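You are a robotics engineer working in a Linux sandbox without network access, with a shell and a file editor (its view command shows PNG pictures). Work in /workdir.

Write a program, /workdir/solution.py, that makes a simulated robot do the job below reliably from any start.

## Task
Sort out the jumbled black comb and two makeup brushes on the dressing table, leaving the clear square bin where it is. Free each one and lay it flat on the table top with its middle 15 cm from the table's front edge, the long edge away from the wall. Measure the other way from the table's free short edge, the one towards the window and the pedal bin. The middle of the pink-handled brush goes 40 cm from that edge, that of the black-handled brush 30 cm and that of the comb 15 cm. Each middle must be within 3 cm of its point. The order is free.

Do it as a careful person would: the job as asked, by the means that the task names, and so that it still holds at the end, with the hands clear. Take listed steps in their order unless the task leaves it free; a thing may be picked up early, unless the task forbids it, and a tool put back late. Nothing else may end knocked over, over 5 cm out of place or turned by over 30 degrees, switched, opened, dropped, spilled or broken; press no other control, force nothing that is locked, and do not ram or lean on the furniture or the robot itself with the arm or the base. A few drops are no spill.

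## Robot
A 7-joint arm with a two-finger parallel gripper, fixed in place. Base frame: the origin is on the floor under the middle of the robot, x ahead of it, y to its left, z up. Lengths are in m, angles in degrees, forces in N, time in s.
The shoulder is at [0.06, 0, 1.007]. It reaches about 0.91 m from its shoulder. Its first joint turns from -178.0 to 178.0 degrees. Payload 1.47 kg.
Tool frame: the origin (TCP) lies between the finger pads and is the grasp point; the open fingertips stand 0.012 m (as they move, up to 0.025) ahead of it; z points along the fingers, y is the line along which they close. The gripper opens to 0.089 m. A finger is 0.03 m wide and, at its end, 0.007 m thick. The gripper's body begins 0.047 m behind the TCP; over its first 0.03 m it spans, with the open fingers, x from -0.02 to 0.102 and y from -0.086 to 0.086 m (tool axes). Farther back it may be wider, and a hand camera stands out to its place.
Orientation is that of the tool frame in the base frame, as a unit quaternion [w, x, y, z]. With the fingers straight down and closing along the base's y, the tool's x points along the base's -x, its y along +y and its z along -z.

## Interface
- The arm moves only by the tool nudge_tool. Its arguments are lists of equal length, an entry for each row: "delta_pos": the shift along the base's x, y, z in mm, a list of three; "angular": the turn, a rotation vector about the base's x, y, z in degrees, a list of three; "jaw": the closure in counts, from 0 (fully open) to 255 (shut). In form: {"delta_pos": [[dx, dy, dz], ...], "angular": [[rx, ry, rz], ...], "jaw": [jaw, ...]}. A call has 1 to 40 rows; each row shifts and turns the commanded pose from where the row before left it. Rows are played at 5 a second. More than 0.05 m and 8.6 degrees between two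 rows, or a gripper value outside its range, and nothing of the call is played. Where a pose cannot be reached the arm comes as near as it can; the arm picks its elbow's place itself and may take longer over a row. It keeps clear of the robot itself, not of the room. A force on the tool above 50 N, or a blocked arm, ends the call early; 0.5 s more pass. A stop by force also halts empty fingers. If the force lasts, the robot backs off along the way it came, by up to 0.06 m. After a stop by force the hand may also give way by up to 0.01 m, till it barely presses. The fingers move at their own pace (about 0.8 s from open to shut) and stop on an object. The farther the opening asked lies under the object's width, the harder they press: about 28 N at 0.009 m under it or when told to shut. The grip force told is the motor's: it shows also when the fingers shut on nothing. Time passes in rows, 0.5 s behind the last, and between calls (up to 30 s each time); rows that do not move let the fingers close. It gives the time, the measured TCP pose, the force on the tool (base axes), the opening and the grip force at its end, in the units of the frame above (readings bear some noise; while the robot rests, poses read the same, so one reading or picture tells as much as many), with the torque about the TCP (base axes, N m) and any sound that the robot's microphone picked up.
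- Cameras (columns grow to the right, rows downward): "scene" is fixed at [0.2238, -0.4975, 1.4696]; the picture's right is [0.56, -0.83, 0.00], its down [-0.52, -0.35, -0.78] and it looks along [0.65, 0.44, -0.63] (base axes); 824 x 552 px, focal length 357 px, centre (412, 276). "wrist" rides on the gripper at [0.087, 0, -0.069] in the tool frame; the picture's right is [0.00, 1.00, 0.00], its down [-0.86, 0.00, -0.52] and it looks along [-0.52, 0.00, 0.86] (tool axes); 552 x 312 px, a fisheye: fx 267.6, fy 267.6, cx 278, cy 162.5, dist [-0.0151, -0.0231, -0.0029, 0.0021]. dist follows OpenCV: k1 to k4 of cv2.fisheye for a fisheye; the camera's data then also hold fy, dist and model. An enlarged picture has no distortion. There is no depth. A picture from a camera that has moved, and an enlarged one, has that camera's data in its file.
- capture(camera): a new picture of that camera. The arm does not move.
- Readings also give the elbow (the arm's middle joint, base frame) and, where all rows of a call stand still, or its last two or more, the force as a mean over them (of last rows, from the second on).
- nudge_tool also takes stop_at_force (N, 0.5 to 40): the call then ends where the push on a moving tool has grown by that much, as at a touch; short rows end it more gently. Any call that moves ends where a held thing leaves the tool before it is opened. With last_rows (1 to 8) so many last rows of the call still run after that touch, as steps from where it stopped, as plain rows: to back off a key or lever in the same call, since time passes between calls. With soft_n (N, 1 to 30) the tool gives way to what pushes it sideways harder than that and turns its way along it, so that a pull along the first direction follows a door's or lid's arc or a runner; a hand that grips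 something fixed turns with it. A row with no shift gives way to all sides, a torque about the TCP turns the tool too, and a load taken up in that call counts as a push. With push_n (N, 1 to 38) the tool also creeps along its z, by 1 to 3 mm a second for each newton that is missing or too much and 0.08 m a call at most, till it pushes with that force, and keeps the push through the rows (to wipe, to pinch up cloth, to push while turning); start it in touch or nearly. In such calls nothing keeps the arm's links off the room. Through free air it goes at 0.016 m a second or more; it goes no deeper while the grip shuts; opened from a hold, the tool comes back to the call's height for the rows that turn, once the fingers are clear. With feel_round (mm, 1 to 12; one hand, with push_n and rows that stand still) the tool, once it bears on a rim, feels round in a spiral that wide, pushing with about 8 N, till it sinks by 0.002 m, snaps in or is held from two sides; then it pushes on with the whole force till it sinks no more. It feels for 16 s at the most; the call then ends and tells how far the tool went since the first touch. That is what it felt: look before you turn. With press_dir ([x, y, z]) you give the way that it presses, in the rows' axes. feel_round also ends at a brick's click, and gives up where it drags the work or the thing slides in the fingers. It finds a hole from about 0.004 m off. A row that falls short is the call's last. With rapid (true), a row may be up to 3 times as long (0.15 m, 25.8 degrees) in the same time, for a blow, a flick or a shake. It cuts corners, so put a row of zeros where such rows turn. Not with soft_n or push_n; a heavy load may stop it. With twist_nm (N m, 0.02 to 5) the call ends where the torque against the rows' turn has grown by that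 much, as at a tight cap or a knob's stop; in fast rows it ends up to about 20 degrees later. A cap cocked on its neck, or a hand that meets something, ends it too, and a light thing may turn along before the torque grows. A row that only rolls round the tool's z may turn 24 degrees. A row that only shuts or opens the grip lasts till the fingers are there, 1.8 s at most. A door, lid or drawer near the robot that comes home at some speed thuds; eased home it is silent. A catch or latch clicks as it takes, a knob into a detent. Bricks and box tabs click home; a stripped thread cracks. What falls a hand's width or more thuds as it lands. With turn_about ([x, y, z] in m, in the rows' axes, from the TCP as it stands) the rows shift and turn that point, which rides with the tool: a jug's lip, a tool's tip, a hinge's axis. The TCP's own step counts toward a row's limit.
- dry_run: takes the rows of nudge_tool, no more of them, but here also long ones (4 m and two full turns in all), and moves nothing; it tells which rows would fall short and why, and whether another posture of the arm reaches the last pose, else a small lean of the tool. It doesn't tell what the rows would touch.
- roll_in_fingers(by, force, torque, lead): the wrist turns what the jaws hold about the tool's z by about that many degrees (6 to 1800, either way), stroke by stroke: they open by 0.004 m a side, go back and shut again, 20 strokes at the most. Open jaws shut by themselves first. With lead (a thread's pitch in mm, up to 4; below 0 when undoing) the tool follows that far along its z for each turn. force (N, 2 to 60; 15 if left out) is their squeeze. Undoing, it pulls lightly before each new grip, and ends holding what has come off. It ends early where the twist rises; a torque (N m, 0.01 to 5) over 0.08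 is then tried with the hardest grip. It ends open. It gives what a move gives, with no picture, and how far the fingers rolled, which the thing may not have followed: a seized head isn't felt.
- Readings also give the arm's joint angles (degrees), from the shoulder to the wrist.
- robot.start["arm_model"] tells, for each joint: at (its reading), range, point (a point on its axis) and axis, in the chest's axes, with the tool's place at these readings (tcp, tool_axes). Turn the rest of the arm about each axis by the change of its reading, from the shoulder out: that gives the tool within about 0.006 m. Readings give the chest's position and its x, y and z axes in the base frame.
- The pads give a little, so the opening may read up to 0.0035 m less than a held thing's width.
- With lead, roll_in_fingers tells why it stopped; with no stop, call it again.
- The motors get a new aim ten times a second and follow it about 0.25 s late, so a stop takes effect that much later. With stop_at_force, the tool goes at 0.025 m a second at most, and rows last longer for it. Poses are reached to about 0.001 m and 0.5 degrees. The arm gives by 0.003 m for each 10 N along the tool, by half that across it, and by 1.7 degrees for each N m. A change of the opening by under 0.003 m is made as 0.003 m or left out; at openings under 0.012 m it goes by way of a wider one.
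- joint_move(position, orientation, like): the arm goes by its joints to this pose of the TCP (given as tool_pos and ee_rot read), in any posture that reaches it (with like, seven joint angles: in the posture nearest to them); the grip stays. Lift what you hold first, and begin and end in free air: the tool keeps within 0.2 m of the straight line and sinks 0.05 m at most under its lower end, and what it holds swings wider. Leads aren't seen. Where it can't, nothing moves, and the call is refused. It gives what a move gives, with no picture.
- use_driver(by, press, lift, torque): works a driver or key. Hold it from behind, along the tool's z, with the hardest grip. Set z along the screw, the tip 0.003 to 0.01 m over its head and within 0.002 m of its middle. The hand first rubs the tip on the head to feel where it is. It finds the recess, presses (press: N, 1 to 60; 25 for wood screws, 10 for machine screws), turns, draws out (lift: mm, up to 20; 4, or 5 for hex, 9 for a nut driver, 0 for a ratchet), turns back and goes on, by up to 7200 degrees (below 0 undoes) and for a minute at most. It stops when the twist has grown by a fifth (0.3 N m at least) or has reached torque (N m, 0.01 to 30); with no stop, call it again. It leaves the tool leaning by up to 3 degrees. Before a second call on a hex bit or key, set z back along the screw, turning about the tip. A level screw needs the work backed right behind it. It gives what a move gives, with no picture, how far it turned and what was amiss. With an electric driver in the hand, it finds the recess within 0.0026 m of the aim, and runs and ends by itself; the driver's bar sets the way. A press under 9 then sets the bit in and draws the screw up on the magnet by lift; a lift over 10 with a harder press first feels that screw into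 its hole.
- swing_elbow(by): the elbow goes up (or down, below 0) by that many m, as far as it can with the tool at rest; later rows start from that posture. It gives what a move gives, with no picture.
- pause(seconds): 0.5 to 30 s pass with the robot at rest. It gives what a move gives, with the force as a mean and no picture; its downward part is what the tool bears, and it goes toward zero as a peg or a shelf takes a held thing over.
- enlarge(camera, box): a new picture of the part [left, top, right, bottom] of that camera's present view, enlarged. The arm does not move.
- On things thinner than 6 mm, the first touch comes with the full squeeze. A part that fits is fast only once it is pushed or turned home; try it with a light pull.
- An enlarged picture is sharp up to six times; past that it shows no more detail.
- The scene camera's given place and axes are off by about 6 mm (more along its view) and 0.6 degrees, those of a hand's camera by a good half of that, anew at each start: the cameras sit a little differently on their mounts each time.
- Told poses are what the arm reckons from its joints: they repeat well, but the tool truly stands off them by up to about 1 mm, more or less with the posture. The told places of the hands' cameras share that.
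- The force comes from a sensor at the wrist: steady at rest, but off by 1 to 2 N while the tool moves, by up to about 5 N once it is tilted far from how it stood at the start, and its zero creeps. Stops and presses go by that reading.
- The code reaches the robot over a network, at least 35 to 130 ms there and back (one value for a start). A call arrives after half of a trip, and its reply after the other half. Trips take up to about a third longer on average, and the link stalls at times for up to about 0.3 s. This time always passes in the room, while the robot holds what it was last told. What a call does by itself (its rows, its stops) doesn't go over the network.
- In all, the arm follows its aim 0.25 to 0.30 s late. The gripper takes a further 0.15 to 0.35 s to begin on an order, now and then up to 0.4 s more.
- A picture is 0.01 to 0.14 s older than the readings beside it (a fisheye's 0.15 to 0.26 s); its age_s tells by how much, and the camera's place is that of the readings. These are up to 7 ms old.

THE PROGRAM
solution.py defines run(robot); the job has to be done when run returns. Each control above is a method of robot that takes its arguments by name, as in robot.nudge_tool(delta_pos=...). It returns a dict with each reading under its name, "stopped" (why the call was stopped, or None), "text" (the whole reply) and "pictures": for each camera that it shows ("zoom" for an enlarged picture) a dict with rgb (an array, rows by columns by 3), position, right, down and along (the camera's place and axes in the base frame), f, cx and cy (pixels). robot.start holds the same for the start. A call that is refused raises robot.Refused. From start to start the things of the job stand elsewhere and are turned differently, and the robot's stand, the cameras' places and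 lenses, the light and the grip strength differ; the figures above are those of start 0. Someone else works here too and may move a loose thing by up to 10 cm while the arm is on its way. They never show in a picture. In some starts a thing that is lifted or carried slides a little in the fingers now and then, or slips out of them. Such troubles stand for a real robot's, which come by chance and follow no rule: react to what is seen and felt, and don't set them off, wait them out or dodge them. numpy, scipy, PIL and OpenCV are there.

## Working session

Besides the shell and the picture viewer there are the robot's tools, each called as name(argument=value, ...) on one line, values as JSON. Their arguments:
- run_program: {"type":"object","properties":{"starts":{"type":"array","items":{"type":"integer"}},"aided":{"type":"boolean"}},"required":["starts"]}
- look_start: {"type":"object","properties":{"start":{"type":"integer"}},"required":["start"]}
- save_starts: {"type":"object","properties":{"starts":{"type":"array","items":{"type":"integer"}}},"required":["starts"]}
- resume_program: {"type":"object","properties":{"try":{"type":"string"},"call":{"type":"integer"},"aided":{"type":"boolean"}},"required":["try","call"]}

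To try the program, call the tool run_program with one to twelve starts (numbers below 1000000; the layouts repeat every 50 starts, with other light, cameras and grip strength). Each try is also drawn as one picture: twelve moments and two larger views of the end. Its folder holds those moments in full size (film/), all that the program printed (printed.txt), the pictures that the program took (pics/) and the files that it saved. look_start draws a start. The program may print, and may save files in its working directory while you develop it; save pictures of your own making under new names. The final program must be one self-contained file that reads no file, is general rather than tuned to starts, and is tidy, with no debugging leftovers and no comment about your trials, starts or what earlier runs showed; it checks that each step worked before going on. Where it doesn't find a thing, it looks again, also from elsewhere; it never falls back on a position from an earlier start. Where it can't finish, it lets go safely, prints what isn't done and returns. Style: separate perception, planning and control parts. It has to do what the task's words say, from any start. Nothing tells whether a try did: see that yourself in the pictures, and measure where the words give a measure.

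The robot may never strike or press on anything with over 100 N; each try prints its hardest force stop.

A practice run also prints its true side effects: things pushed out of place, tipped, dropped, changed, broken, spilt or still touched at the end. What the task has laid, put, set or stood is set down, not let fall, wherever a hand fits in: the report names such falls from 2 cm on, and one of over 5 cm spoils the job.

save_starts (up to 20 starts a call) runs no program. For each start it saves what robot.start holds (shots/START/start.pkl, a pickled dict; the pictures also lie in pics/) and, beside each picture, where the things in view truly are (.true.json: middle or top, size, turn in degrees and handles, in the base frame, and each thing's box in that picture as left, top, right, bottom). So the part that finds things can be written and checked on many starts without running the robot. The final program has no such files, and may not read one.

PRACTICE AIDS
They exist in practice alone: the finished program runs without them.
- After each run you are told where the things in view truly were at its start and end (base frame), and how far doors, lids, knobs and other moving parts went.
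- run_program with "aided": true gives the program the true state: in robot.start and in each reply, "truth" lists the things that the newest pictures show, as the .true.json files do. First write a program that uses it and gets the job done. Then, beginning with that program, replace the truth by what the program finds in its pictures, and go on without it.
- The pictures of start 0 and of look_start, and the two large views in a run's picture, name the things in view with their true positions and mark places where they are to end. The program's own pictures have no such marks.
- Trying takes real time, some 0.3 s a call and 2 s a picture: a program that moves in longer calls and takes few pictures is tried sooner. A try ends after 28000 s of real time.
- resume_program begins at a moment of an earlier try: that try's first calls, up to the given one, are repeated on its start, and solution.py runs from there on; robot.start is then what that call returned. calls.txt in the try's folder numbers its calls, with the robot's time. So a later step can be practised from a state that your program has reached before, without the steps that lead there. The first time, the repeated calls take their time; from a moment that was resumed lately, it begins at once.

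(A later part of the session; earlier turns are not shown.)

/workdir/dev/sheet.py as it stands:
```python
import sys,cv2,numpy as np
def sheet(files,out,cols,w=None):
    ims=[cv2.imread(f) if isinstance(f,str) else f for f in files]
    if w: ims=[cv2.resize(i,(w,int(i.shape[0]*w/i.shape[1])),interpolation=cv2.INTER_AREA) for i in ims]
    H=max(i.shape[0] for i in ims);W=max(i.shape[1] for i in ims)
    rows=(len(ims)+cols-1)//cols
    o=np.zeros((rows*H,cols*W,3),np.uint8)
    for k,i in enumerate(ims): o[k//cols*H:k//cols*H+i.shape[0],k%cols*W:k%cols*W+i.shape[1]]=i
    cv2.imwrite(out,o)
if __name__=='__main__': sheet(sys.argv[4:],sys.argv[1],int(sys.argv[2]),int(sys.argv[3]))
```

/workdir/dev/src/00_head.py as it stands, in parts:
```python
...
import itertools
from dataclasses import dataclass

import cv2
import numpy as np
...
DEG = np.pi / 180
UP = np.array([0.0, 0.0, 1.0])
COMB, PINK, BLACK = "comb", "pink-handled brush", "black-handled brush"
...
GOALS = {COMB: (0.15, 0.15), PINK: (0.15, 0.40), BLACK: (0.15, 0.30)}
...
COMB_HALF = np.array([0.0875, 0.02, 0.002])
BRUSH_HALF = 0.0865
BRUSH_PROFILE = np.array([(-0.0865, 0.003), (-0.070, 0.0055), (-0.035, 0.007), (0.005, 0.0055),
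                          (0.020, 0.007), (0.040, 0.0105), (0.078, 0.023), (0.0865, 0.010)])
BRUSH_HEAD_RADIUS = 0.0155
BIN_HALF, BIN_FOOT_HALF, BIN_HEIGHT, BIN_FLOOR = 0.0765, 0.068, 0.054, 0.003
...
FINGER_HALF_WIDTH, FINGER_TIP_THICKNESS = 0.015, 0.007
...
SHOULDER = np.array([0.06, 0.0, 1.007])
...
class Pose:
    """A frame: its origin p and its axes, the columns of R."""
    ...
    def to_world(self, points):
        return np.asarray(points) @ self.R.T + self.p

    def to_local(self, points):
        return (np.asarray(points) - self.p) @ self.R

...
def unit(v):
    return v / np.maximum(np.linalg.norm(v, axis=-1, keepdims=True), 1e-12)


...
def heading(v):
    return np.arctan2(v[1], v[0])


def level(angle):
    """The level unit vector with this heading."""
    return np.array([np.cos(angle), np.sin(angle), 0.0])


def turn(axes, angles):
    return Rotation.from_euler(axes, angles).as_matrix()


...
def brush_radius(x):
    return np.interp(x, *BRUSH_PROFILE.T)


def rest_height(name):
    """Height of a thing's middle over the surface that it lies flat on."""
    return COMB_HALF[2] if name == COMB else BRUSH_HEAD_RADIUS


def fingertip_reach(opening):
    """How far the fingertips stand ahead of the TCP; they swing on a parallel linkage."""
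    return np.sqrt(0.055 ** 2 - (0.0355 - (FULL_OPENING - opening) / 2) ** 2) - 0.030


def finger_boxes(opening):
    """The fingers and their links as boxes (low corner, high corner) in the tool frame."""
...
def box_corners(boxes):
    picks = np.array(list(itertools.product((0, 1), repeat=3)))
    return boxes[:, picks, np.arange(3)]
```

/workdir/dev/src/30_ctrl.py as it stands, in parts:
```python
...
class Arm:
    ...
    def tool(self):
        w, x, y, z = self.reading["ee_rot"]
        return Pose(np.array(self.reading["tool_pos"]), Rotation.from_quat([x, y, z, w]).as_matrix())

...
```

```bash
cd /workdir; cat > dev/src/10_view.py <<'E'

# ======================================================================================
# Perception
# ======================================================================================


def blur(image, sigma):
    return cv2.GaussianBlur(image, (0, 0), sigma)


def sample(image, pixels):
    """The image's values at pixels (rows by columns by 2); zero outside it."""
    return cv2.remap(image, pixels.astype(np.float32), None, cv2.INTER_LINEAR)


def climb(score, seeds, steps, rounds, keep, brood, shrink=0.75):
    """Improve parameter rows by random steps that shrink; gives the rows and scores, best first.

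    The best seeds each found a line of descent, so that rival readings of a picture all get
    their chance.
    """
    random = np.random.default_rng(0)
    rows = seeds[np.argsort(-score(seeds))[:keep]]
    for i in range(rounds):
        noise = random.normal(size=(len(rows), brood, rows.shape[1])) * steps * shrink ** i
        noise *= random.random(noise.shape) < 0.6
        noise[:, 0] = 0
        trials = rows[:, None] + noise
        scores = score(trials.reshape(-1, rows.shape[1])).reshape(len(rows), brood)
        rows = trials[np.arange(len(rows)), scores.argmax(axis=1)]
    order = np.argsort(-scores.max(axis=1))
    return rows[order], scores.max(axis=1)[order]


class View:
    """A picture of the wrist camera with its geometry and its lighting-independent features."""

    def __init__(self, picture, tool, opening, mount_error):
        self.picture, self.tool, self.opening = picture, tool, opening
        self.camera = Pose(np.asarray(picture["position"]) + tool.R @ mount_error,
                           np.column_stack([picture["right"], picture["down"], picture["along"]]))
        self.centre = np.array([picture["cx"], picture["cy"]], np.float32)
        self.fisheye = picture.get("model") == "fisheye"
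        rgb = np.asarray(picture["rgb"], np.float32)
        self.clear = self.clear_part(rgb.shape[:2])
        self.light = np.log(blur(rgb.mean(axis=2), 0.7) + 8)
        red, green, blue = cv2.split(np.log(blur(rgb, 1.0) + 8))
        self.redness, self.yellowness = (tint - np.median(tint[self.clear]) for tint in (red - green, green - blue))

    def radius(self, angle):
        """Distance from the picture's centre of a ray at this angle to the camera's axis."""
        if not self.fisheye:
            return self.picture["f"] * np.tan(np.minimum(angle, 1.5))
        square, (k1, k2, k3, k4) = np.minimum(angle, 1.4) ** 2, map(float, self.picture["dist"])
        return self.picture["f"] * angle * (1 + square * (k1 + square * (k2 + square * (k3 + square * k4))))

    def project(self, points):
        local = (np.asarray(points, np.float32) - np.float32(self.camera.p)) @ np.float32(self.camera.R)
        off = np.sqrt(local[..., 0] ** 2 + local[..., 1] ** 2) + 1e-9
        return self.centre + local[..., :2] * (self.radius(np.arctan2(off, local[..., 2])) / off)[..., None]

    def at_height(self, pixels, z):
        """The points at height z that these pixels look at."""
        off, angles = pixels - self.centre, np.linspace(0, 1.4, 200)
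        angle = np.interp(np.linalg.norm(off, axis=-1, keepdims=True), self.radius(angles), angles)
        rays = np.concatenate([unit(off) * np.sin(angle), np.cos(angle)], axis=-1) @ self.camera.R.T
        return self.camera.p + rays * ((z - self.camera.p[2]) / np.minimum(rays[..., 2], -0.05))[..., None]

    def clear_part(self, shape):
        """The pixels that show neither the hand nor the dark rim of the lens."""
        mask = np.full(shape, 0 if self.fisheye else 1, np.uint8)
        cv2.circle(mask, tuple(int(c) for c in self.centre), int(self.radius(1.02)), 1, -1)
        for corners in self.project(self.tool.to_world(box_corners(finger_boxes(self.opening)))):
            cv2.fillConvexPoly(mask, cv2.convexHull(np.int32(corners)), 0)
        return cv2.erode(mask, np.ones((7, 7), np.uint8), borderValue=0) > 0


def find_mount_error(view):
    """The camera's offset from its told place (tool frame), from the outline of the open fingers."""
    tip, inner = fingertip_reach(view.opening), view.opening / 2
    outer, x = inner + FINGER_TIP_THICKNESS, FINGER_HALF_WIDTH
    edges = [((x, inner + 0.0015, tip), (x, outer - 0.001, tip), (0.7, 0, 0.7)),
             ((x - 0.004, inner, tip), (0.004 - x, inner, tip), (0, -0.9, 0.5)),
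             ((-x, inner, tip - 0.005), (-x, inner, tip - 0.018), (-0.5, -0.9, 0)),
             ((x, outer, tip - 0.003), (x, outer, tip - 0.014), (0.5, 0.9, 0))]
    points = np.concatenate([np.linspace(a, b, 8) * (1, side, 1) for a, b, _ in edges for side in (1, -1)])
    outward = np.concatenate([np.tile(n, (8, 1)) * (1, side, 1) for _, _, n in edges for side in (1, -1)])
    grey = np.exp(view.light)

    def score(errors):
        inside, outside = (sample(grey, view.project(view.tool.to_world(points + gap * outward - errors[:, None])))
                           for gap in (-0.0006, 0.0006))
        return np.sqrt(np.maximum(outside - inside, 0) * (inside > 0)).mean(axis=1)

    seeds = np.array(list(itertools.product(np.arange(-0.012, 0.0121, 0.001), repeat=3)))
    return climb(score, seeds, 0.0006, rounds=8, keep=10, brood=40)[0][0]

E
cat > dev/lib.py <<'E'
import glob,pickle,sys,time
sys.path.insert(0,'/workdir/dev')
from sheet import sheet
for f in sorted(glob.glob('/workdir/dev/src/*.py')): exec(compile(open(f).read(),f,'exec'))
RUNS=sorted(glob.glob('/workdir/runs/007_start8')+glob.glob('/workdir/runs/009_*')+glob.glob('/workdir/runs/010_*'))
def load(r): return pickle.load(open(r+'/log.pkl','rb'))
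def mk(l,e=np.zeros(3)): return View(l['pic'],Pose(l['p'],l['R']),l['w'],e)
def tpose(x):
    t=x['tilt']*DEG;p=np.linspace(0,min(t,np.pi-t,1.2),200);r=np.arccos(np.clip(np.cos(t)/np.cos(p),-1,1));s=np.array(x['size'])
    e=s[0]*np.sin(p)+(s[1]*abs(np.sin(r))+s[2]*abs(np.cos(r)))*np.cos(p)-(x['foot_top_z'][1]-x['foot_top_z'][0])
    return Pose(np.array(x['centre']),turn('ZY',[x['yaw']*DEG,p[np.argmin(abs(e))]]))
def ttable(T):
    t=T['dressing table'];R=turn('z',(t['yaw']+90)*DEG)
    return Pose(np.array(t['top'])-R@[.36,.69,0],R)
np.set_printoptions(suppress=True,linewidth=200,precision=3)
E
cat > dev/t1.py <<'E'
from lib import *
ims=[]
for k,r in enumerate(RUNS):
    L=load(r)
    es=np.array([find_mount_error(mk(l)) for l in L if l['w']>.085 and l['tag'] in('survey','corner','bin')])
    print(r[-11:],(np.median(es[:5],0)*1e3).round(1),(es[:5].std(0)*1e3).round(1),(np.median(es[5:],0)*1e3).round(1),(es[5:].std(0)*1e3).round(1))
    if k in(0,1,3):
        e=np.median(es[:5],0);l=L[-1];v=mk(l,e)
        for n in GOALS:
            x,y=np.meshgrid(np.arange(-.1,.1,.0004),np.arange(-.032,.032,.0004))
            im=sample(l['pic']['rgb'],v.project(tpose(l['truth'][n]).to_world(np.stack([x,y,0*x],-1))))[...,::-1].copy()
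            for i in range(0,500,25): im[::4,i]=(0,255,0)
            for i in range(5,160,25): im[i,::4]=(0,255,0)
            ims.append(im)
sheet(ims,'dev/a.png',3)
E
python3 dev/t1.py
```

```text
/007_start8 [ 0.6 -1.6  0.3] [0.2 0.1 0.1] [ 0.9 -2.   0.2] [0.1 0.1 0.2]
/009_start0 [-4.6  0.6 10.4] [0.2 0.2 0.2] [-4.5  0.3 10.5] [0.1 0.1 0.1]
009_start11 [-3.2 -0.2  6.1] [0.2 0.1 0.2] [-3.2 -0.3  5.8] [0.1 0.1 0.1]
009_start12 [-1.7 -0.2  8. ] [0.2 0.2 0.1] [-1.6 -0.4  7.7] [0.3 0.1 0.2]
009_start16 [-0.4  0.9 -0.5] [0.2 0.1 0.1] [ 0.   0.6 -0.6] [0.1 0.2 0.2]
009_start18 [ 0.4 -0.8  0.8] [0.1 0.1 0.1] [ 0.5 -1.2  1. ] [0.2 0.2 0.2]
/009_start3 [-2.2  0.4 10.3] [0.1 0.2 0.2] [-1.9  0.2 10.4] [0.1 0.1 0.1]
/009_start6 [ 0.1 -1.2  6. ] [0.1 0.1 0.2] [ 0.4 -1.5  5.9] [0.1 0.1 0.1]
/009_start9 [-2.7  5.3  4. ] [0.1 0.2 0.2] [-2.5  5.2  3.9] [0.1 0.1 0.3]
010_start11 [-3.2 -0.2  6.1] [0.1 0.2 0.1] [-3.2 -0.3  6. ] [0.1 0.1 0.1]
010_start18 [ 0.4 -0.8  0.8] [0.1 0.1 0.1] [ 0.7 -1.1  0.8] [0.2 0.1 0.3]
/010_start3 [-2.2  0.7 10.4] [0.2 0.1 0.1] [-2.   0.3 10.4] [0.2 0.1 0.2]
/010_start5 [-4.4  1.9  7.8] [0.2 0.1 0.1] [-4.3  1.6  7.8] [0.1 0.2 0.2]
/010_start7 [-1.3 -3.9 -2.5] [0.1 0.1 0.2] [-1.3 -4.  -2.4] [0.1 0.2 0.2]
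```

View /workdir/dev/a.png

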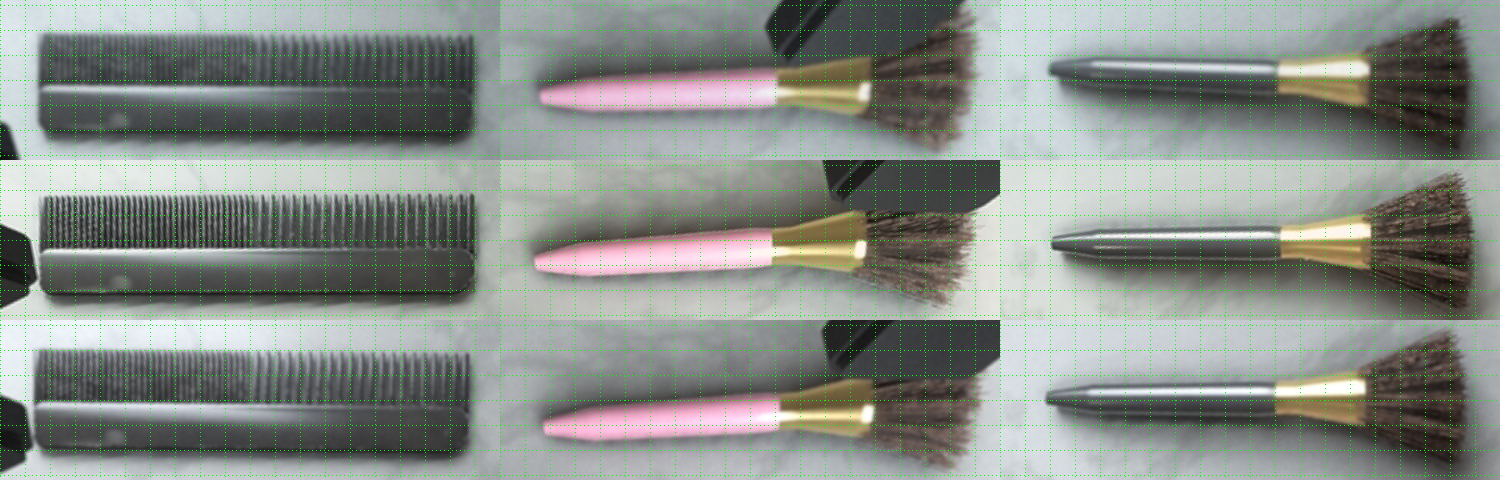

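```bash
cd /workdir; cat > dev/t2.py <<'E'
from lib import *
parts={'pink':(PINK,-.06,.005,.003),'black':(BLACK,-.06,.005,.003),'gold':(BLACK,.018,.042,.004),'brown':(BLACK,.055,.078,.008),'comb':(COMB,-.08,.08,.016)}
S={k:[] for k in list(parts)+['bg']}
rg=np.random.default_rng(0)
for r in RUNS:
    L=load(r);e=find_mount_error(mk(L[1]))
    for l in L:
        if l['tag']!='end':continue
        v=mk(l,e)
        small=cv2.resize(np.uint8(np.clip(v.light*40,0,255)),None,fx=.125,fy=.125,interpolation=cv2.INTER_AREA)
        bg=cv2.resize(cv2.morphologyEx(small,cv2.MORPH_CLOSE,np.ones((17,17),np.uint8)),v.light.shape[::-1])/40
        F=np.dstack([v.light-bg,v.redness,v.yellowness,v.clear]).astype('f4')
        for k,(n,a,b,w) in parts.items():
            P=np.c_[rg.uniform(a,b,300),rg.uniform(-w,w,300)+(-.002 if n==BLACK else .003 if n==PINK else 0),np.zeros(300)]
            f=sample(F,v.project(tpose(l['truth'][n]).to_world(P))[None])[0];f=f[f[:,3]>.99,:3]
            if len(f)>100:S[k].append(f)
        f=F[v.clear][::97,:3];S['bg'].append(f[f[:,0]>-.3])
for k,v in S.items():
    a=np.concatenate(v);m=np.array([np.median(x,0) for x in v])
    print(k)
    for i,n in enumerate(['light','red','yel']): print('  ',n,np.percentile(a[:,i],[2,10,50,90,98]).round(2),'medians',m[:,i].min().round(2),m[:,i].max().round(2))
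E
python3 dev/t2.py; python3 - <<'E'
import sys; sys.path.insert(0,'/workdir/dev')
from lib import *
ims=[]
for k,r in enumerate([RUNS[i] for i in (0,1,2,3,4,5,6,7,8,12,13)]):
    L=load(r);ims+=[L[i]['pic']['rgb'][60:500,50:500,::-1] for i in ([5+k%3] if k%2 else [11+k%3])]
ims.append(load(RUNS[4])[7]['pic']['rgb'][60:500,50:500,::-1])
sheet(ims,'/workdir/dev/a.png',4,360)
E
```

```text
pink
   light [-0.59 -0.33 -0.01  0.07  0.1 ] medians -0.24 0.07
   red [0.07 0.17 0.32 0.37 0.39] medians 0.16 0.37
   yel [-0.15 -0.15 -0.13 -0.08 -0.02] medians -0.15 -0.09
black
   light [-1.02 -0.87 -0.57 -0.01  0.1 ] medians -0.86 -0.13
   red [-0.03 -0.02 -0.    0.01  0.02] medians -0.02 0.01
   yel [-0.06 -0.04 -0.02 -0.01 -0.  ] medians -0.04 -0.02
gold
   light [-0.78 -0.62 -0.06  0.18  0.28] medians -0.65 0.09
   red [-0.03 -0.02  0.1   0.16  0.18] medians -0.02 0.15
   yel [-0.05  0.01  0.29  0.41  0.43] medians 0.06 0.4
brown
   light [-1.71 -1.46 -1.1  -0.89 -0.79] medians -1.41 -0.95
   red [0.15 0.16 0.19 0.21 0.23] medians 0.17 0.21
   yel [0.05 0.07 0.09 0.11 0.13] medians 0.06 0.11
comb
   light [-1.14 -1.   -0.81 -0.42 -0.12] medians -1.02 -0.55
   red [-0.02 -0.01  0.01  0.03  0.04] medians -0.01 0.03
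   yel [-0.03 -0.02 -0.    0.01  0.02] medians -0.02 0.01
bg
   light [-0.24 -0.11 -0.01  0.02  0.03] medians -0.02 0.0
   red [-0.02 -0.01 -0.    0.01  0.04] medians -0.0 -0.0
   yel [-0.05 -0.01 -0.    0.01  0.03] medians -0.0 0.0
```

View /workdir/dev/a.png

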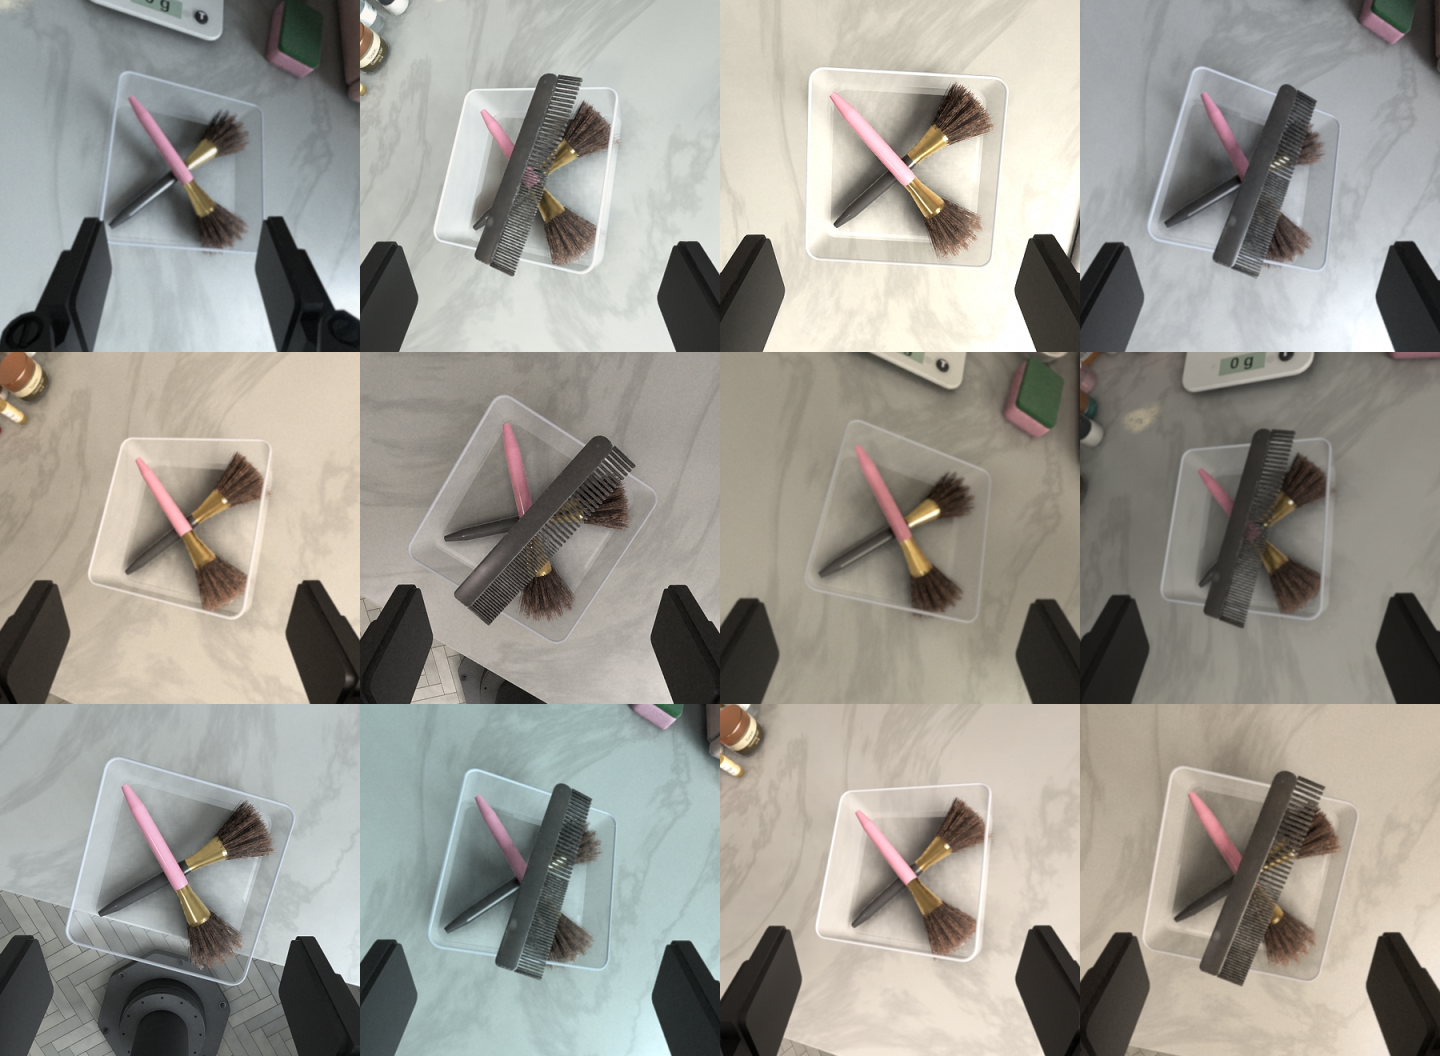

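```bash
cd /workdir; python3 - <<'E'
s=open('dev/src/00_head.py').read()
a=s.index('BRUSH_PROFILE =');b=s.index('BRUSH_HEAD_RADIUS =')
s=s[:a]+'''BRUSH_PROFILE = np.array([(-0.083, 0.003), (-0.064, 0.0065), (0.010, 0.0072), (0.046, 0.011),
                          (0.080, 0.023), (0.0875, 0.010)])
'''+s[b:]
s=s.replace("from dataclasses import dataclass\n","from dataclasses import dataclass\nfrom functools import cached_property\n")
open('dev/src/00_head.py','w').write(s)
s=open('dev/src/10_view.py').read()
s=s.replace('''def sample(image''','''def ramp(value, low, high):
    return np.clip((value - low) / (high - low), 0, 1)


def sample(image''')
s=s.replace('''

def find_mount_error''','''
    @cached_property
    def colours(self):
        """How much each pixel looks dark, pink, gold and brown, from 0 to 1."""
        small = cv2.resize(self.light * self.clear, None, fx=0.125, fy=0.125, interpolation=cv2.INTER_AREA)
        ground = cv2.morphologyEx(small, cv2.MORPH_CLOSE, np.ones((21, 21), np.uint8))
        shade = cv2.resize(blur(ground, 2), self.light.shape[::-1]) - self.light
        red, yellow = self.redness, self.yellowness
        dark = ramp(shade, 0.1, 0.9) * (1 - ramp(np.hypot(red, yellow), 0.08, 0.18))
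        pink = ramp(red - yellow, 0.06, 0.36) * ramp(-yellow, -0.04, 0.02) * ramp(red, 0.02, 0.08)
        gold = ramp(yellow - 0.6 * red, 0.04, 0.22) * ramp(red, -0.04, 0.0)
        brown = ramp(red, 0.03, 0.15) * ramp(yellow, -0.03, 0.02) * ramp(shade, 0.1, 0.4) * (1 - gold)
        return np.dstack([dark, pink, gold, brown]).astype(np.float32)

    @cached_property
    def grain(self):
        """The fine pattern of the picture, with the same strength everywhere."""
        detail = blur(self.light, 1.0) - blur(self.light, 5.0)
        return detail / np.sqrt(blur(detail ** 2, 8.0) + 2e-5) * self.clear


def find_mount_error''')
s=s.replace("np.arange(-0.012, 0.0121, 0.001)","np.arange(-0.018, 0.0181, 0.0012)")
open('dev/src/10_view.py','w').write(s)
E
cat > dev/src/11_table.py <<'E'

def level_grid(frame, xs, ys):
    """Points of a frame's x-y plane, with xs down the rows and ys along the columns."""
    x, y = np.meshgrid(xs, ys, indexing="ij")
    return frame.to_world(np.dstack([x, y, np.zeros_like(x)]))


def find_surface_height(views, grid, span, step):
    """The height, within span of the grid's, at which the views agree best on its pattern."""
    lifts, scores = np.arange(-span, span + step / 2, step), []
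    for lift in lifts:
        patterns = [sample(view.grain, view.project(grid + lift * UP)) for view in views]
        scores.append(sum(np.sum(a * b) for a, b in itertools.combinations(patterns, 2)))
    return grid[0, 0, 2] + lifts[np.argmax(scores)]


def edge_strength(contrast):
    return np.tanh(np.abs(contrast) / 0.12)


def guess_table(views):
    """The table's frame, roughly: the level surface in view, and the corner of its two edges.

    The robot stands before the front edge, and seen from there the free short edge is the right one.
    """
    middle = np.mean([view.camera.p for view in views], axis=0) * (1.3, 1.3, 0) + UP * (SHOULDER[2] - 0.25)
    span = np.arange(-0.9, 0.9, 0.005)
    middle[2] = find_surface_height(views, level_grid(Pose(middle, np.eye(3)), span / 2, span / 2), 0.16, 0.004)
    best = (-1.0, None)
    for yaw in heading(middle) + np.arange(-85, 86, 1.0) * DEG:
        frame = Pose(middle, turn("z", yaw))
        grid, front, side = level_grid(frame, span, span), 0, 0
        for view in views:
            pixels = view.project(grid)
            light = sample(view.light, pixels)
            clear = cv2.erode(sample(np.float32(view.clear), pixels), np.ones((3, 3))) > 0.99
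            across, along = np.gradient(light) * clear[None] * np.float32(2)
            front = front + edge_strength(cv2.blur(across, (15, 1))) - cv2.blur(edge_strength(along), (15, 1))
            side = side + edge_strength(cv2.blur(along, (1, 15))) - cv2.blur(edge_strength(across), (1, 15))
        front = cv2.blur(front, (120, 1), anchor=(0, 0), borderType=cv2.BORDER_CONSTANT)
        side = cv2.blur(side, (1, 70), anchor=(0, 0), borderType=cv2.BORDER_CONSTANT)
        score = np.maximum(front, 0) * np.maximum(side, 0) * (grid @ frame.R[:, 0] > 0.2)
        at = np.unravel_index(score.argmax(), score.shape)
        best = max(best, (score[at], Pose(grid[at], frame.R)), key=lambda found: found[0])
    return best[1]


def measure_table(views, table):
    """The table's frame from views from over its corner, or None if the edges are not there."""
    top = level_grid(table, np.arange(0.03, 0.4, 0.002), np.arange(0.03, 0.5, 0.002))
    table = table.at_height(find_surface_height(views, top, 0.02, 0.001))
    edges = [(np.outer(np.linspace(0.01, 0.5, 60), (0, 1, 0)), np.array([1, 0, 0])),
             (np.outer(np.linspace(0.01, 0.3, 60), (1, 0, 0)), np.array([0, 1, 0]))]

    def support(rows):
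        axes, shares = turn("z", rows[:, 2:]), []
        for points, inward in edges:
            found = seen = 0
            for view in views:
                inside, outside = (view.project(table.to_world(
                    (points + gap * inward) @ axes.transpose(0, 2, 1) + rows[:, None] * (1, 1, 0)))
                    for gap in (0.002, -0.002))
                clear = np.minimum(*(sample(np.float32(view.clear), at) for at in (inside, outside))) > 0.99
                contrast = (sample(view.light, inside) - sample(view.light, outside)) * clear
                found = found + edge_strength(cv2.blur(contrast, (7, 1))).sum(axis=1)
                seen = seen + clear.sum(axis=1)
            shares.append(found / (seen + 10))
        return np.array(shares)

    shifts = np.arange(-0.03, 0.031, 0.003)
    seeds = np.array(list(itertools.product(shifts, shifts, np.arange(-3, 3.1, 0.5) * DEG)))
    rows = climb(lambda rows: support(rows).sum(axis=0), seeds, np.array([0.002, 0.002, 0.3 * DEG]),
                 rounds=6, keep=5, brood=40)[0][:1]
    DBG.append(support(rows).ravel())
    if support(rows).min() < 0.35:
        return None
    return table @ Pose(rows[0] * (1, 1, 0), turn("z", rows[0, 2]))

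E
cat > dev/t3.py <<'E'
import lib
from lib import *
lib.DBG=[]
for r in RUNS[:9]+RUNS[12:]:
    L=load(r);e=find_mount_error(mk(L[1]));V=[mk(l,e) for l in L[:8]];tt=ttable(L[0]['truth'])
    t0=time.time();g=guess_table(V[:3]);t1=time.time();m=measure_table(V[3:5],g);t2=time.time()
    f=lambda g: None if g is None else ((tt.to_local(g.p)*1e3).round(1),round(heading(tt.R.T@g.R[:,0])/DEG,1).item())
    c=np.array(L[5]['truth'][BLACK]['centre']);c[2]=.76;sp=np.arange(-.16,.16,.0015)
    z=find_surface_height(V[5:8],level_grid(Pose(c,np.eye(3)),sp,sp),.015,.0005)
    z0=find_surface_height([mk(l) for l in L[5:8]],level_grid(Pose(c,np.eye(3)),sp,sp),.015,.0005)
    print(r[-8:],*f(g),*f(m),lib.DBG[-1],'z',round(z-.76,4),'uncal',round(z0-.76,4),round(t1-t0,1),round(t2-t1,1))
E
cd dev; python3 t3.py
```

```text
Traceback (most recent call last):
  File "/workdir/dev/t3.py", line 11, in <module>
    print(r[-8:],*f(g),*f(m),lib.DBG[-1],'z',round(z-.76,4),'uncal',round(z0-.76,4),round(t1-t0,1),round(t2-t1,1))
    ~~~~~^^^^^^^^^^^^^^^^^^^^^^^^^^^^^^^^^^^^^^^^^^^^^^^^^^^^^^^^^^^^^^^^^^^^^^^^^^^^^^^^^^^^^^^^^^^^^^^^^^^^^^^^^
TypeError: Value after * must be an iterable, not NoneType
```

```bash
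cd /workdir/dev; sed -i 's/lambda g: None if/lambda g: [None] if/' t3.py; python3 t3.py
```

```text
7_start8 [-211.1 1421.1   -3. ] 1.4 None [0. 0.] z 0.001 uncal 0.001 3.7 0.3
9_start0 [-11.9 -27.   -7. ] -0.3 [-16.1 -27.2   0. ] -0.3 [0.931 0.94 ] z 0.001 uncal 0.0 3.7 0.3
_start11 [-16.6 -25.2  -3. ] 0.5 [-17.5 -29.8  -1. ] 0.2 [0.863 0.935] z 0.0005 uncal -0.0005 3.7 0.3
_start12 [-21.3 635.6  -3. ] 0.2 None [0.025 0.344] z 0.001 uncal 0.0 3.3 0.3
_start16 [-20.9 -23.4  -3. ] -0.4 [-18.  -27.6   0. ] 0.1 [0.945 0.935] z 0.0015 uncal 0.0015 3.5 0.3
_start18 [-15.1 -28.   -3. ] 0.0 [-17.3 -27.1   0. ] -0.1 [0.743 0.9  ] z 0.0005 uncal 0.0005 3.6 0.3
9_start3 [-21.8 -25.3   1. ] -0.5 [-19.3 -26.8   0. ] 0.0 [0.565 0.736] z 0.0005 uncal -0.0005 3.6 0.3
9_start6 [513.7 511.9  -3. ] 0.4 None [0.248 0.127] z 0.001 uncal 0.0005 3.6 0.3
9_start9 [-18.2 -23.   -3. ] -0.3 [-18.  -28.2  -1. ] -0.1 [0.935 0.939] z 0.0 uncal -0.0005 3.4 0.3
0_start5 [-17.8 -21.6   1. ] -0.6 [-20.8 -28.5   0. ] -0.7 [0.955 0.938] z 0.0005 uncal 0.0 3.5 0.3
0_start7 [-15.  -28.8  -3. ] 0.3 [-17.9 -29.3   0. ] 0.1 [0.942 0.939] z 0.0005 uncal 0.0 3.6 0.3
```

```bash
cd /workdir/dev; sed -i 's/R@\[.36,.69,0\]/R@[.38,.715,0]/' lib.py aided_tail.py; python3 - <<'E'
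s=open('src/11_table.py').read()
a=s.index('    middle = np.mean');b=s.index('def measure_table')
s=s[:a]+'''    span = np.arange(-1.0, 1.0, 0.005)
    height = find_surface_height(views, level_grid(Pose(SHOULDER - 0.25 * UP, np.eye(3)), span[200:], span), 0.16, 0.004)
    best = (-1.0, None)
    for yaw in np.arange(-100, 101) * DEG:
        frame = Pose(height * UP, turn("z", yaw))
        grid = level_grid(frame, np.arange(0.1, 1.2, 0.005), np.arange(-1.1, 1.1, 0.005))
        front = side = seen = 0
        for view in views:
            pixels = view.project(grid)
            clear = cv2.erode(sample(np.float32(view.clear), pixels), np.ones((3, 3))) > 0.99
            across, along = (2 * slope * clear for slope in np.gradient(sample(view.light, pixels)))
            front = front + edge_strength(cv2.blur(across, (15, 1))) - cv2.blur(edge_strength(along), (15, 1))
            side = side + edge_strength(cv2.blur(along, (1, 15))) - cv2.blur(edge_strength(across), (1, 15))
            seen = seen + np.float32(clear)
        score = edge_start(front / (seen + 0.5), 120) * edge_start((side / (seen + 0.5)).T, 70).T
        score *= np.linalg.norm(grid - SHOULDER, axis=2) < 1.0
        at = np.unravel_index(score.argmax(), score.shape)
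        best = max(best, (score[at], Pose(grid[at], frame.R)), key=lambda found: found[0])
    DBG.append(('guess', best[0]))
    return best[1] if best[0] > 0.02 else None


'''+s[b:]
s=s.replace('''def guess_table''','''def edge_start(edges, length):
    """How well an edge begins at each cell and runs on for length cells along its row."""
    ahead = cv2.blur(edges, (length, 1), anchor=(0, 0), borderType=cv2.BORDER_CONSTANT)
    behind = cv2.blur(edges, (30, 1), anchor=(29, 0), borderType=cv2.BORDER_CONSTANT)
    return np.maximum(ahead - np.maximum(behind, 0), 0)


def guess_table''')
open('src/11_table.py','w').write(s)
E
cat > src/12_things.py <<'E'

DARK, ROSE, GOLD, BROWN = np.eye(4, dtype=np.float32)


def row_axes(rows):
    """The axes for parameter rows: x, y, z, heading, pitch and roll."""
    return turn("ZYX", rows[..., 3:])


def pose_row(pose):
    return np.r_[pose.p, Rotation.from_matrix(pose.R).as_euler("ZYX")]


class Outline:
    """A thing as the camera sees it: coloured bands across its axis, and its two ends."""

    def __init__(self, name):
        self.name = name
        if name == COMB:
            self.stations = np.linspace(-0.08, 0.08, 17)
            self.radii = np.full(17, COMB_HALF[1])
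            self.tints = np.tile(DARK, (17, 1))
            self.parts = [slice(0, 6), slice(6, 11), slice(11, 17)]
            ends = [(side * COMB_HALF[0], y, side, DARK) for side in (-1, 1) for y in (-0.012, -0.006, 0.006, 0.012)]
        else:
            handle = ROSE if name == PINK else DARK - ROSE
            self.stations = np.r_[np.linspace(-0.076, 0.005, 12), np.linspace(0.017, 0.041, 4),
                                  np.linspace(0.054, 0.074, 3)]
            self.radii = brush_radius(self.stations)
            self.tints = np.array([handle] * 12 + [GOLD] * 4 + [BROWN] * 3)
            self.parts = [slice(0, 6), slice(6, 12), slice(12, 16), slice(16, 19)]
            ends = [(-0.083, 0.0, -1, handle), (-0.083, 0.001, -1, handle), (0.086, 0.0, 1, BROWN),
                    (0.010, -0.003, -1, GOLD), (0.010, 0.003, -1, GOLD), (0.047, 0.0, -1, BROWN)]
        self.end_x, self.end_y, self.end_side, self.end_tints = map(np.array, zip(*ends))

    def probes(self, gap):
        """Points (x, y) on the axis, just inside and just outside of both sides, and around the ends."""
        inner, outer = np.maximum(self.radii - gap, 0.4 * self.radii), self.radii + gap
        x = np.r_[np.tile(self.stations, 5), self.end_x - gap * self.end_side, self.end_x + gap * self.end_side]
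        return np.column_stack([x, np.r_[0 * inner, inner, -inner, outer, -outer, self.end_y, self.end_y]])

    def place(self, points, middles, axes, view):
        """Outline points in the base frame; a round thing turns its outline to face the camera."""
        along = axes[..., 0]
        across = axes[..., 1] if self.name == COMB else unit(np.cross(view.camera.p - middles, along))
        return middles[:, None] + points @ np.stack([along, across], axis=1)

    def match(self, rows, views, masks, gap):
        """How well each row of parameters fits each view, from about 0 to 1."""
        axes, count, scores = row_axes(rows), len(self.stations), []
        tints = np.concatenate([self.tints] * 5 + [self.end_tints] * 2)
        for view, mask in zip(views, masks):
            pixels = view.project(self.place(self.probes(gap), rows[:, :3], axes, view))
            values, seen = np.einsum("npc,pc->np", sample(view.colours, pixels), tints), sample(mask, pixels)
            middle, left, right, out_left, out_right = np.split(values[:, :5 * count], 5, axis=1)
            left, right = left - out_left, right - out_right
            bands = 0.25 * (left + right + np.minimum(left, right) + middle - np.maximum(out_left, out_right))
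            bands_seen = np.min(np.split(seen[:, :5 * count], 5, axis=1), axis=0)
            ends = np.subtract(*np.split(values[:, 5 * count:], 2, axis=1))
            ends_seen = np.minimum(*np.split(seen[:, 5 * count:], 2, axis=1))
            parts = [(bands[:, part], bands_seen[:, part]) for part in self.parts] + [(ends, ends_seen)]
            shares = np.array([seen.mean(axis=1) for _, seen in parts])
            fits = np.array([(fit * seen).mean(axis=1) for fit, seen in parts]) / (shares + 1e-6)
            scores.append(np.sum(shares * (1.6 * fits - 0.6 * fits ** 2), axis=0)
                          / (0.7 * shares.sum(axis=0) + 0.3 * len(parts)))
        return np.array(scores)

    def cover(self, mask, pose, view):
        """Blank the thing out of a mask."""
        x, radius = (COMB_HALF[:2, None] * [(-1, 1), (1, 1)]) if self.name == COMB else BRUSH_PROFILE.T
        border = np.column_stack([np.r_[x, x[::-1]], np.r_[radius, -radius[::-1]]])
        cv2.fillPoly(mask, np.int32(view.project(self.place(border, pose.p[None], pose.R[None], view))), 0)


OUTLINES = {name: Outline(name) for name in GOALS}


def seed_rows(name, views, masks, top, allowed, count):
    """Random poses that put a telling part of the thing on a pixel of its colour."""
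    random, rows = np.random.default_rng(0), [np.zeros((0, 6))]
    tint, low, high = {COMB: (DARK, -0.03, 0.03), PINK: (ROSE, -0.07, 0.0), BLACK: (BROWN, 0.06, 0.07)}[name]
    for view, mask in zip(views, masks):
        pixels = np.argwhere((view.colours @ tint) * mask > 0.5)[:, ::-1]
        pixels = pixels[allowed(view.at_height(pixels, top + 0.03))]
        if len(pixels) >= 10:
            height = top + rest_height(name) + random.uniform(-0.01, 0.06 if name == COMB else 0.045, count).clip(0)
            points = view.at_height(random.choice(pixels, count), height)
            yaw, zero = random.uniform(-np.pi, np.pi, count), np.zeros(count)
            points -= random.uniform(low, high, (count, 1)) * np.column_stack([np.cos(yaw), np.sin(yaw), zero])
            rows.append(np.column_stack([points, yaw, zero, zero]))
    return np.concatenate(rows)


def find_thing(name, views, masks, top, allowed):
    """The thing's likeliest pose among the allowed places, and its fit to each view."""
    outline, rolls = OUTLINES[name], name == COMB

    def scorer(gap):
        def score(rows):
            height = rows[:, 2] - top
            low_end = height - 0.08 * np.abs(np.sin(rows[:, 4])) - rolls * COMB_HALF[1] * np.abs(np.sin(rows[:, 5]))
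            unlikely = 20 * (np.maximum(-low_end, 0) + np.maximum(height - 0.09, 0)) + 0.3 * rows[:, 5] ** 2
            return outline.match(rows, views, masks, gap).mean(axis=0) - unlikely - ~allowed(rows[:, :3])
        return score

    rows = seed_rows(name, views, masks, top, allowed, 18000 // len(views))
    if not len(rows):
        return None, np.zeros(len(views))
    steps = np.array([0.008, 0.008, 0.008, 0.1, 0.1, 0.08 * rolls])
    rows, _ = climb(scorer(0.007), rows, steps, rounds=9, keep=40, brood=40, shrink=0.85)
    rows, _ = climb(scorer(0.003), rows, steps / 2, rounds=8, keep=8, brood=60, shrink=0.85)
    rows, _ = climb(scorer(0.0015), rows, steps / 5, rounds=12, keep=3, brood=100, shrink=0.85)
    return Pose(rows[0, :3], row_axes(rows[0])), outline.match(rows[:1], views, masks, 0.004)[:, 0]


def find_things(views, top, allowed, least_fit=0.35):
    """The poses of the things that at least two of the views show."""
    masks, found = [np.float32(view.clear) for view in views], {}
    for name in GOALS:
        pose, fits = find_thing(name, views, masks, top, allowed)
        DBG.append((name, pose, fits))
        if np.sort(fits)[-2] > least_fit:
            found[name] = pose
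            for view, mask in zip(views, masks):
                OUTLINES[name].cover(mask, pose, view)
    return found


def find_bin(views, top, near):
    """The bin's frame from its rim, a thin bluish line around a square, or None."""
    along = np.linspace(-0.06, 0.06, 14)
    outward = np.repeat([level(k * np.pi / 2) for k in range(4)], len(along), axis=0)
    rim = outward * (BIN_HALF - 0.0015) + np.cross(UP, outward) * np.tile(along, 4)[:, None] + UP * (BIN_HEIGHT - 0.001)
    lines = []
    for view in views:
        plain = cv2.dilate(view.colours[..., 1:].sum(axis=2), np.ones((11, 11))) < 0.3
        ridge = sum(weight * (layer - cv2.morphologyEx(layer, cv2.MORPH_OPEN, np.ones((9, 9))))
                    for weight, layer in ((1, blur(view.light, 1.0)), (4, -blur(view.yellowness, 1.0))))
        lines.append(ramp(ridge, 0.03, 0.15) * plain * view.clear)

    def scorer(sigma):
        maps = [blur(line, sigma) - blur(line, 3 * sigma + 4) for line in lines]

        def score(rows):
            points = rim @ turn("z", rows[:, 2:]).transpose(0, 2, 1) + rows[:, None] * (1, 1, 0) + top * UP
            sides = np.mean([sample(line, view.project(points)) for line, view in zip(maps, views)], axis=0)
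            return np.sqrt(np.maximum(sides.reshape(len(rows), 4, -1).mean(axis=2), 0)).mean(axis=1) ** 2
        return score

    shifts = np.arange(-0.16, 0.161, 0.008)
    rows = np.array(list(itertools.product(near[0] + shifts, near[1] + shifts, np.arange(0, 90, 6) * DEG)))
    steps = np.array([0.003, 0.003, 2 * DEG])
    rows, _ = climb(scorer(4.0), rows, steps, rounds=4, keep=20, brood=20)
    rows, scores = climb(scorer(1.0), rows, steps / 2, rounds=6, keep=5, brood=40)
    DBG.append(('bin', rows[0], scores[0]))
    return Pose(np.r_[rows[0, :2], top], turn("z", rows[0, 2])) if scores[0] > 0.12 else None

E
cat > t4.py <<'E'
import lib
from lib import *
from multiprocessing import Pool
cv2.setNumThreads(1)
def err(n,pose,x):
    if pose is None: return 'none'
    t=tpose(x);d=t.to_local(pose.p)*1e3;dy=heading(pose.R[:,0])/DEG-x['yaw'];m=180 if n==COMB else 360
    if np.linalg.norm(d)>30: return 'far'
    return '%3.0f %3.0f %3.0f y%3.0f p%3.0f r%3.0f'%(*d,(dy+m/2)%m-m/2,*(pose_row(pose)[4:]/DEG))
def one(r):
    L=load(r);e=find_mount_error(mk(L[1]));out=[]
    for i in map(int,sys.argv[1].split(',')):
        lib.DBG=[]
        V=[mk(l,e) for l in L[i:i+3]];T=L[i+2]['truth'];c=V[2].at_height(V[2].centre[None],.79)[0]
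        t0=time.time();find_things(V,.76,lambda p:np.linalg.norm(p[:,:2]-c[:2],axis=1)<.2);t1=time.time();find_bin(V,.76,c)
        b=lib.DBG[-1];bt=np.array(L[5]['truth'][BLACK]['centre'][:2])
        out.append('%s %2d '%(r[-7:],i)+' | '.join('%s %.2f'%(err(n,p,T[n]),np.sort(f)[-2]) for n,p,f in lib.DBG[:3])+' | bin %s %.2f'%(((b[1][:2]-bt)*1e3).round(),b[2]))
    return out,(round(t1-t0,1),round(time.time()-t1,1))
with Pool(2) as p: R=p.map(one,RUNS[:9]+RUNS[12:])
for k in range(len(R[0][0])):
    for o,t in R: print(o[k])
print(t)
E
OMP_NUM_THREADS=1 python3 t4.py 5,11,23
```

```text
_start8  5   1   1   0 y  0 p -1 r  0 0.72 |  -5   2  -2 y -1 p  6 r  0 0.74 |  -3  -0   0 y -2 p -6 r  0 0.38 | bin [ 0. -0.] 0.45
_start0  5   2   2   0 y  0 p -1 r -1 0.74 |  -6   3  -5 y -2 p  9 r  0 0.70 |  -2   2  -1 y -1 p -4 r -0 0.38 | bin [0. 2.] 0.35
start11  5   1   0  -0 y  0 p  1 r -0 0.77 |  -5   3  -3 y -2 p  6 r  0 0.73 |  -3  -1  -1 y -2 p -6 r  0 0.36 | bin [ 0. -1.] 0.47
start12  5   0  -0  -0 y  0 p -1 r  1 0.77 |  -3   3  -4 y -2 p  7 r  0 0.73 |  -3  -2   0 y -1 p -6 r  0 0.35 | bin [ 0. -1.] 0.43
start16  5   0   0  -0 y  0 p -1 r  0 0.76 |  -3   2  -4 y -2 p  8 r  0 0.73 |  -3  -0  -1 y -1 p -5 r  0 0.35 | bin [-0. -1.] 0.47
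start18  5   2   0   1 y -0 p  1 r -0 0.75 |  -5   3  -4 y -2 p  7 r  0 0.72 |  -3   2  -5 y -0 p -3 r  0 0.46 | bin [1. 0.] 0.51
_start3  5  -0  -1  -0 y -0 p  1 r -1 0.66 |  -2   2  -4 y -2 p  8 r  0 0.74 |  -4  -2  -1 y -2 p -6 r  0 0.48 | bin [-1. -2.] 0.50
_start6  5   2   2   0 y  1 p  1 r  0 0.75 |  -6   3  -4 y -1 p  8 r  0 0.73 |  -3   1  -1 y -1 p -6 r -0 0.42 | bin [0. 1.] 0.47
_start9  5   1   0  -0 y -0 p  1 r -0 0.64 |  -4   2  -4 y -2 p  8 r  0 0.73 |  -4   1  -6 y -0 p -2 r -0 0.43 | bin [-0. -1.] 0.45
_start5  5   2  -0   1 y -0 p  1 r -0 0.79 |  -5   4  -4 y -2 p  8 r  0 0.73 |  -1  -1   0 y -2 p -6 r -0 0.38 | bin [ 1. -0.] 0.48
_start7  5   1   1  -0 y  0 p  1 r -1 0.75 |  -4   2  -4 y -2 p  7 r  0 0.74 |  -3  -1   1 y -2 p -6 r -0 0.35 | bin [ 0. -0.] 0.48
_start8 11 far 0.36 |  -5   2  -5 y -2 p  9 r  0 0.80 |   1   3  -5 y -4 p-10 r  0 0.58 | bin [ 0. -0.] 0.47
_start0 11 far 0.31 |  -6   3  -5 y -2 p  9 r  0 0.88 |  -3   3  -3 y -0 p -3 r  0 0.66 | bin [1. 1.] 0.43
start11 11 far 0.31 |  -4   2  -4 y -2 p  8 r  0 0.88 |  -3   0  -4 y -0 p -3 r -0 0.70 | bin [ 0. -1.] 0.56
start12 11 far 0.33 |  -2   2  -4 y -2 p  8 r  0 0.89 |  -3  -1  -4 y  0 p -3 r  0 0.69 | bin [ 0. -2.] 0.51
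start16 11 far 0.33 |  -3   1  -5 y -2 p  9 r  0 0.88 |  -2   0  -3 y -0 p -3 r -0 0.69 | bin [-0. -1.] 0.55
start18 11 far 0.25 |  -5   3  -5 y -2 p  8 r  0 0.89 |  -3   1  -5 y -1 p -3 r  0 0.74 | bin [1. 0.] 0.62
_start3 11 far 0.26 |  -2   2  -4 y -2 p  8 r  0 0.88 |  -4  -1  -6 y -1 p -4 r  0 0.79 | bin [-1. -2.] 0.56
_start6 11 far 0.29 |  -5   3  -4 y -2 p  9 r  0 0.88 |  -3   3  -4 y  0 p -3 r  0 0.73 | bin [0. 2.] 0.55
_start9 11 far 0.26 |  -4   2  -5 y -2 p  8 r  0 0.89 |  -4   1  -5 y -1 p -3 r -0 0.75 | bin [-0. -1.] 0.52
_start5 11 far 0.35 |  -4   4  -4 y -2 p  8 r  0 0.80 |   2   4  -7 y -6 p -8 r  0 0.27 | bin [ 1. -0.] 0.58
_start7 11 far 0.28 |  -4   1  -5 y -2 p  9 r  0 0.89 |   0   4  -6 y -6 p -6 r  0 0.56 | bin [-0. -0.] 0.57
_start8 23   3   4   0 y  1 p  0 r -6 0.87 |  -4   1  -5 y -0 p -4 r  0 0.72 |   2   2  -3 y -3 p -5 r  0 0.61 | bin [-271. -277.] 0.03
_start0 23   3   5   1 y -0 p -0 r  7 0.84 |  -5   2  -3 y -2 p -4 r  0 0.84 |   3   4  -3 y -5 p -3 r -0 0.61 | bin [ 115. -324.] 0.03
start11 23   0   1  -1 y  0 p -0 r -3 0.84 |  -4   3  -4 y -1 p -4 r  0 0.77 |   1   1  -5 y -3 p -5 r  0 0.61 | bin [  64. -151.] 0.05
start12 23   1   3  -0 y  1 p  0 r -5 0.80 |  -2   3  -5 y -2 p -3 r  0 0.84 |   1   2  -4 y -5 p -3 r  0 0.63 | bin [ 105. -338.] 0.05
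start16 23   0   4  -1 y  0 p  0 r -4 0.81 |  -3   2  -4 y -3 p -3 r -0 0.80 |   1   3  -4 y -4 p -3 r  0 0.64 | bin [ 133. -308.] 0.04
start18 23   1  -1   1 y  0 p -0 r -4 0.66 |  -5   2  -4 y -3 p -3 r  0 0.85 |   2   3  -4 y -4 p -3 r -0 0.62 | bin [ 227. -330.] 0.03
_start3 23  -1   3  -1 y  0 p  0 r  3 0.88 |  -2   2  -5 y -2 p -3 r  0 0.88 |  -5  -1  -6 y  0 p -4 r -0 0.65 | bin [  40. -397.] 0.02
_start6 23   3   3  -1 y  1 p -0 r -3 0.84 |  -5   1  -5 y -2 p -3 r  0 0.76 |   3   4  -5 y -4 p -4 r -0 0.62 | bin [  50. -391.] 0.04
_start9 23  -0   3  -1 y  0 p -0 r -6 0.85 |  -4   2  -6 y -2 p -3 r  0 0.82 |   1   3  -6 y -4 p -3 r -0 0.64 | bin [ 155. -121.] 0.04
_start5 23   1   1   0 y -1 p  0 r -7 0.86 |  -5   4  -4 y -2 p -3 r  0 0.81 |   3   1  -3 y -4 p -3 r  0 0.64 | bin [  91. -296.] 0.03
_start7 23   0   4  -0 y  0 p  0 r -6 0.81 |  -4   2  -5 y -2 p -4 r  0 0.74 |   1   3  -4 y -5 p -4 r  0 0.60 | bin [ 202. -240.] 0.05
(2.3, 0.3)
```

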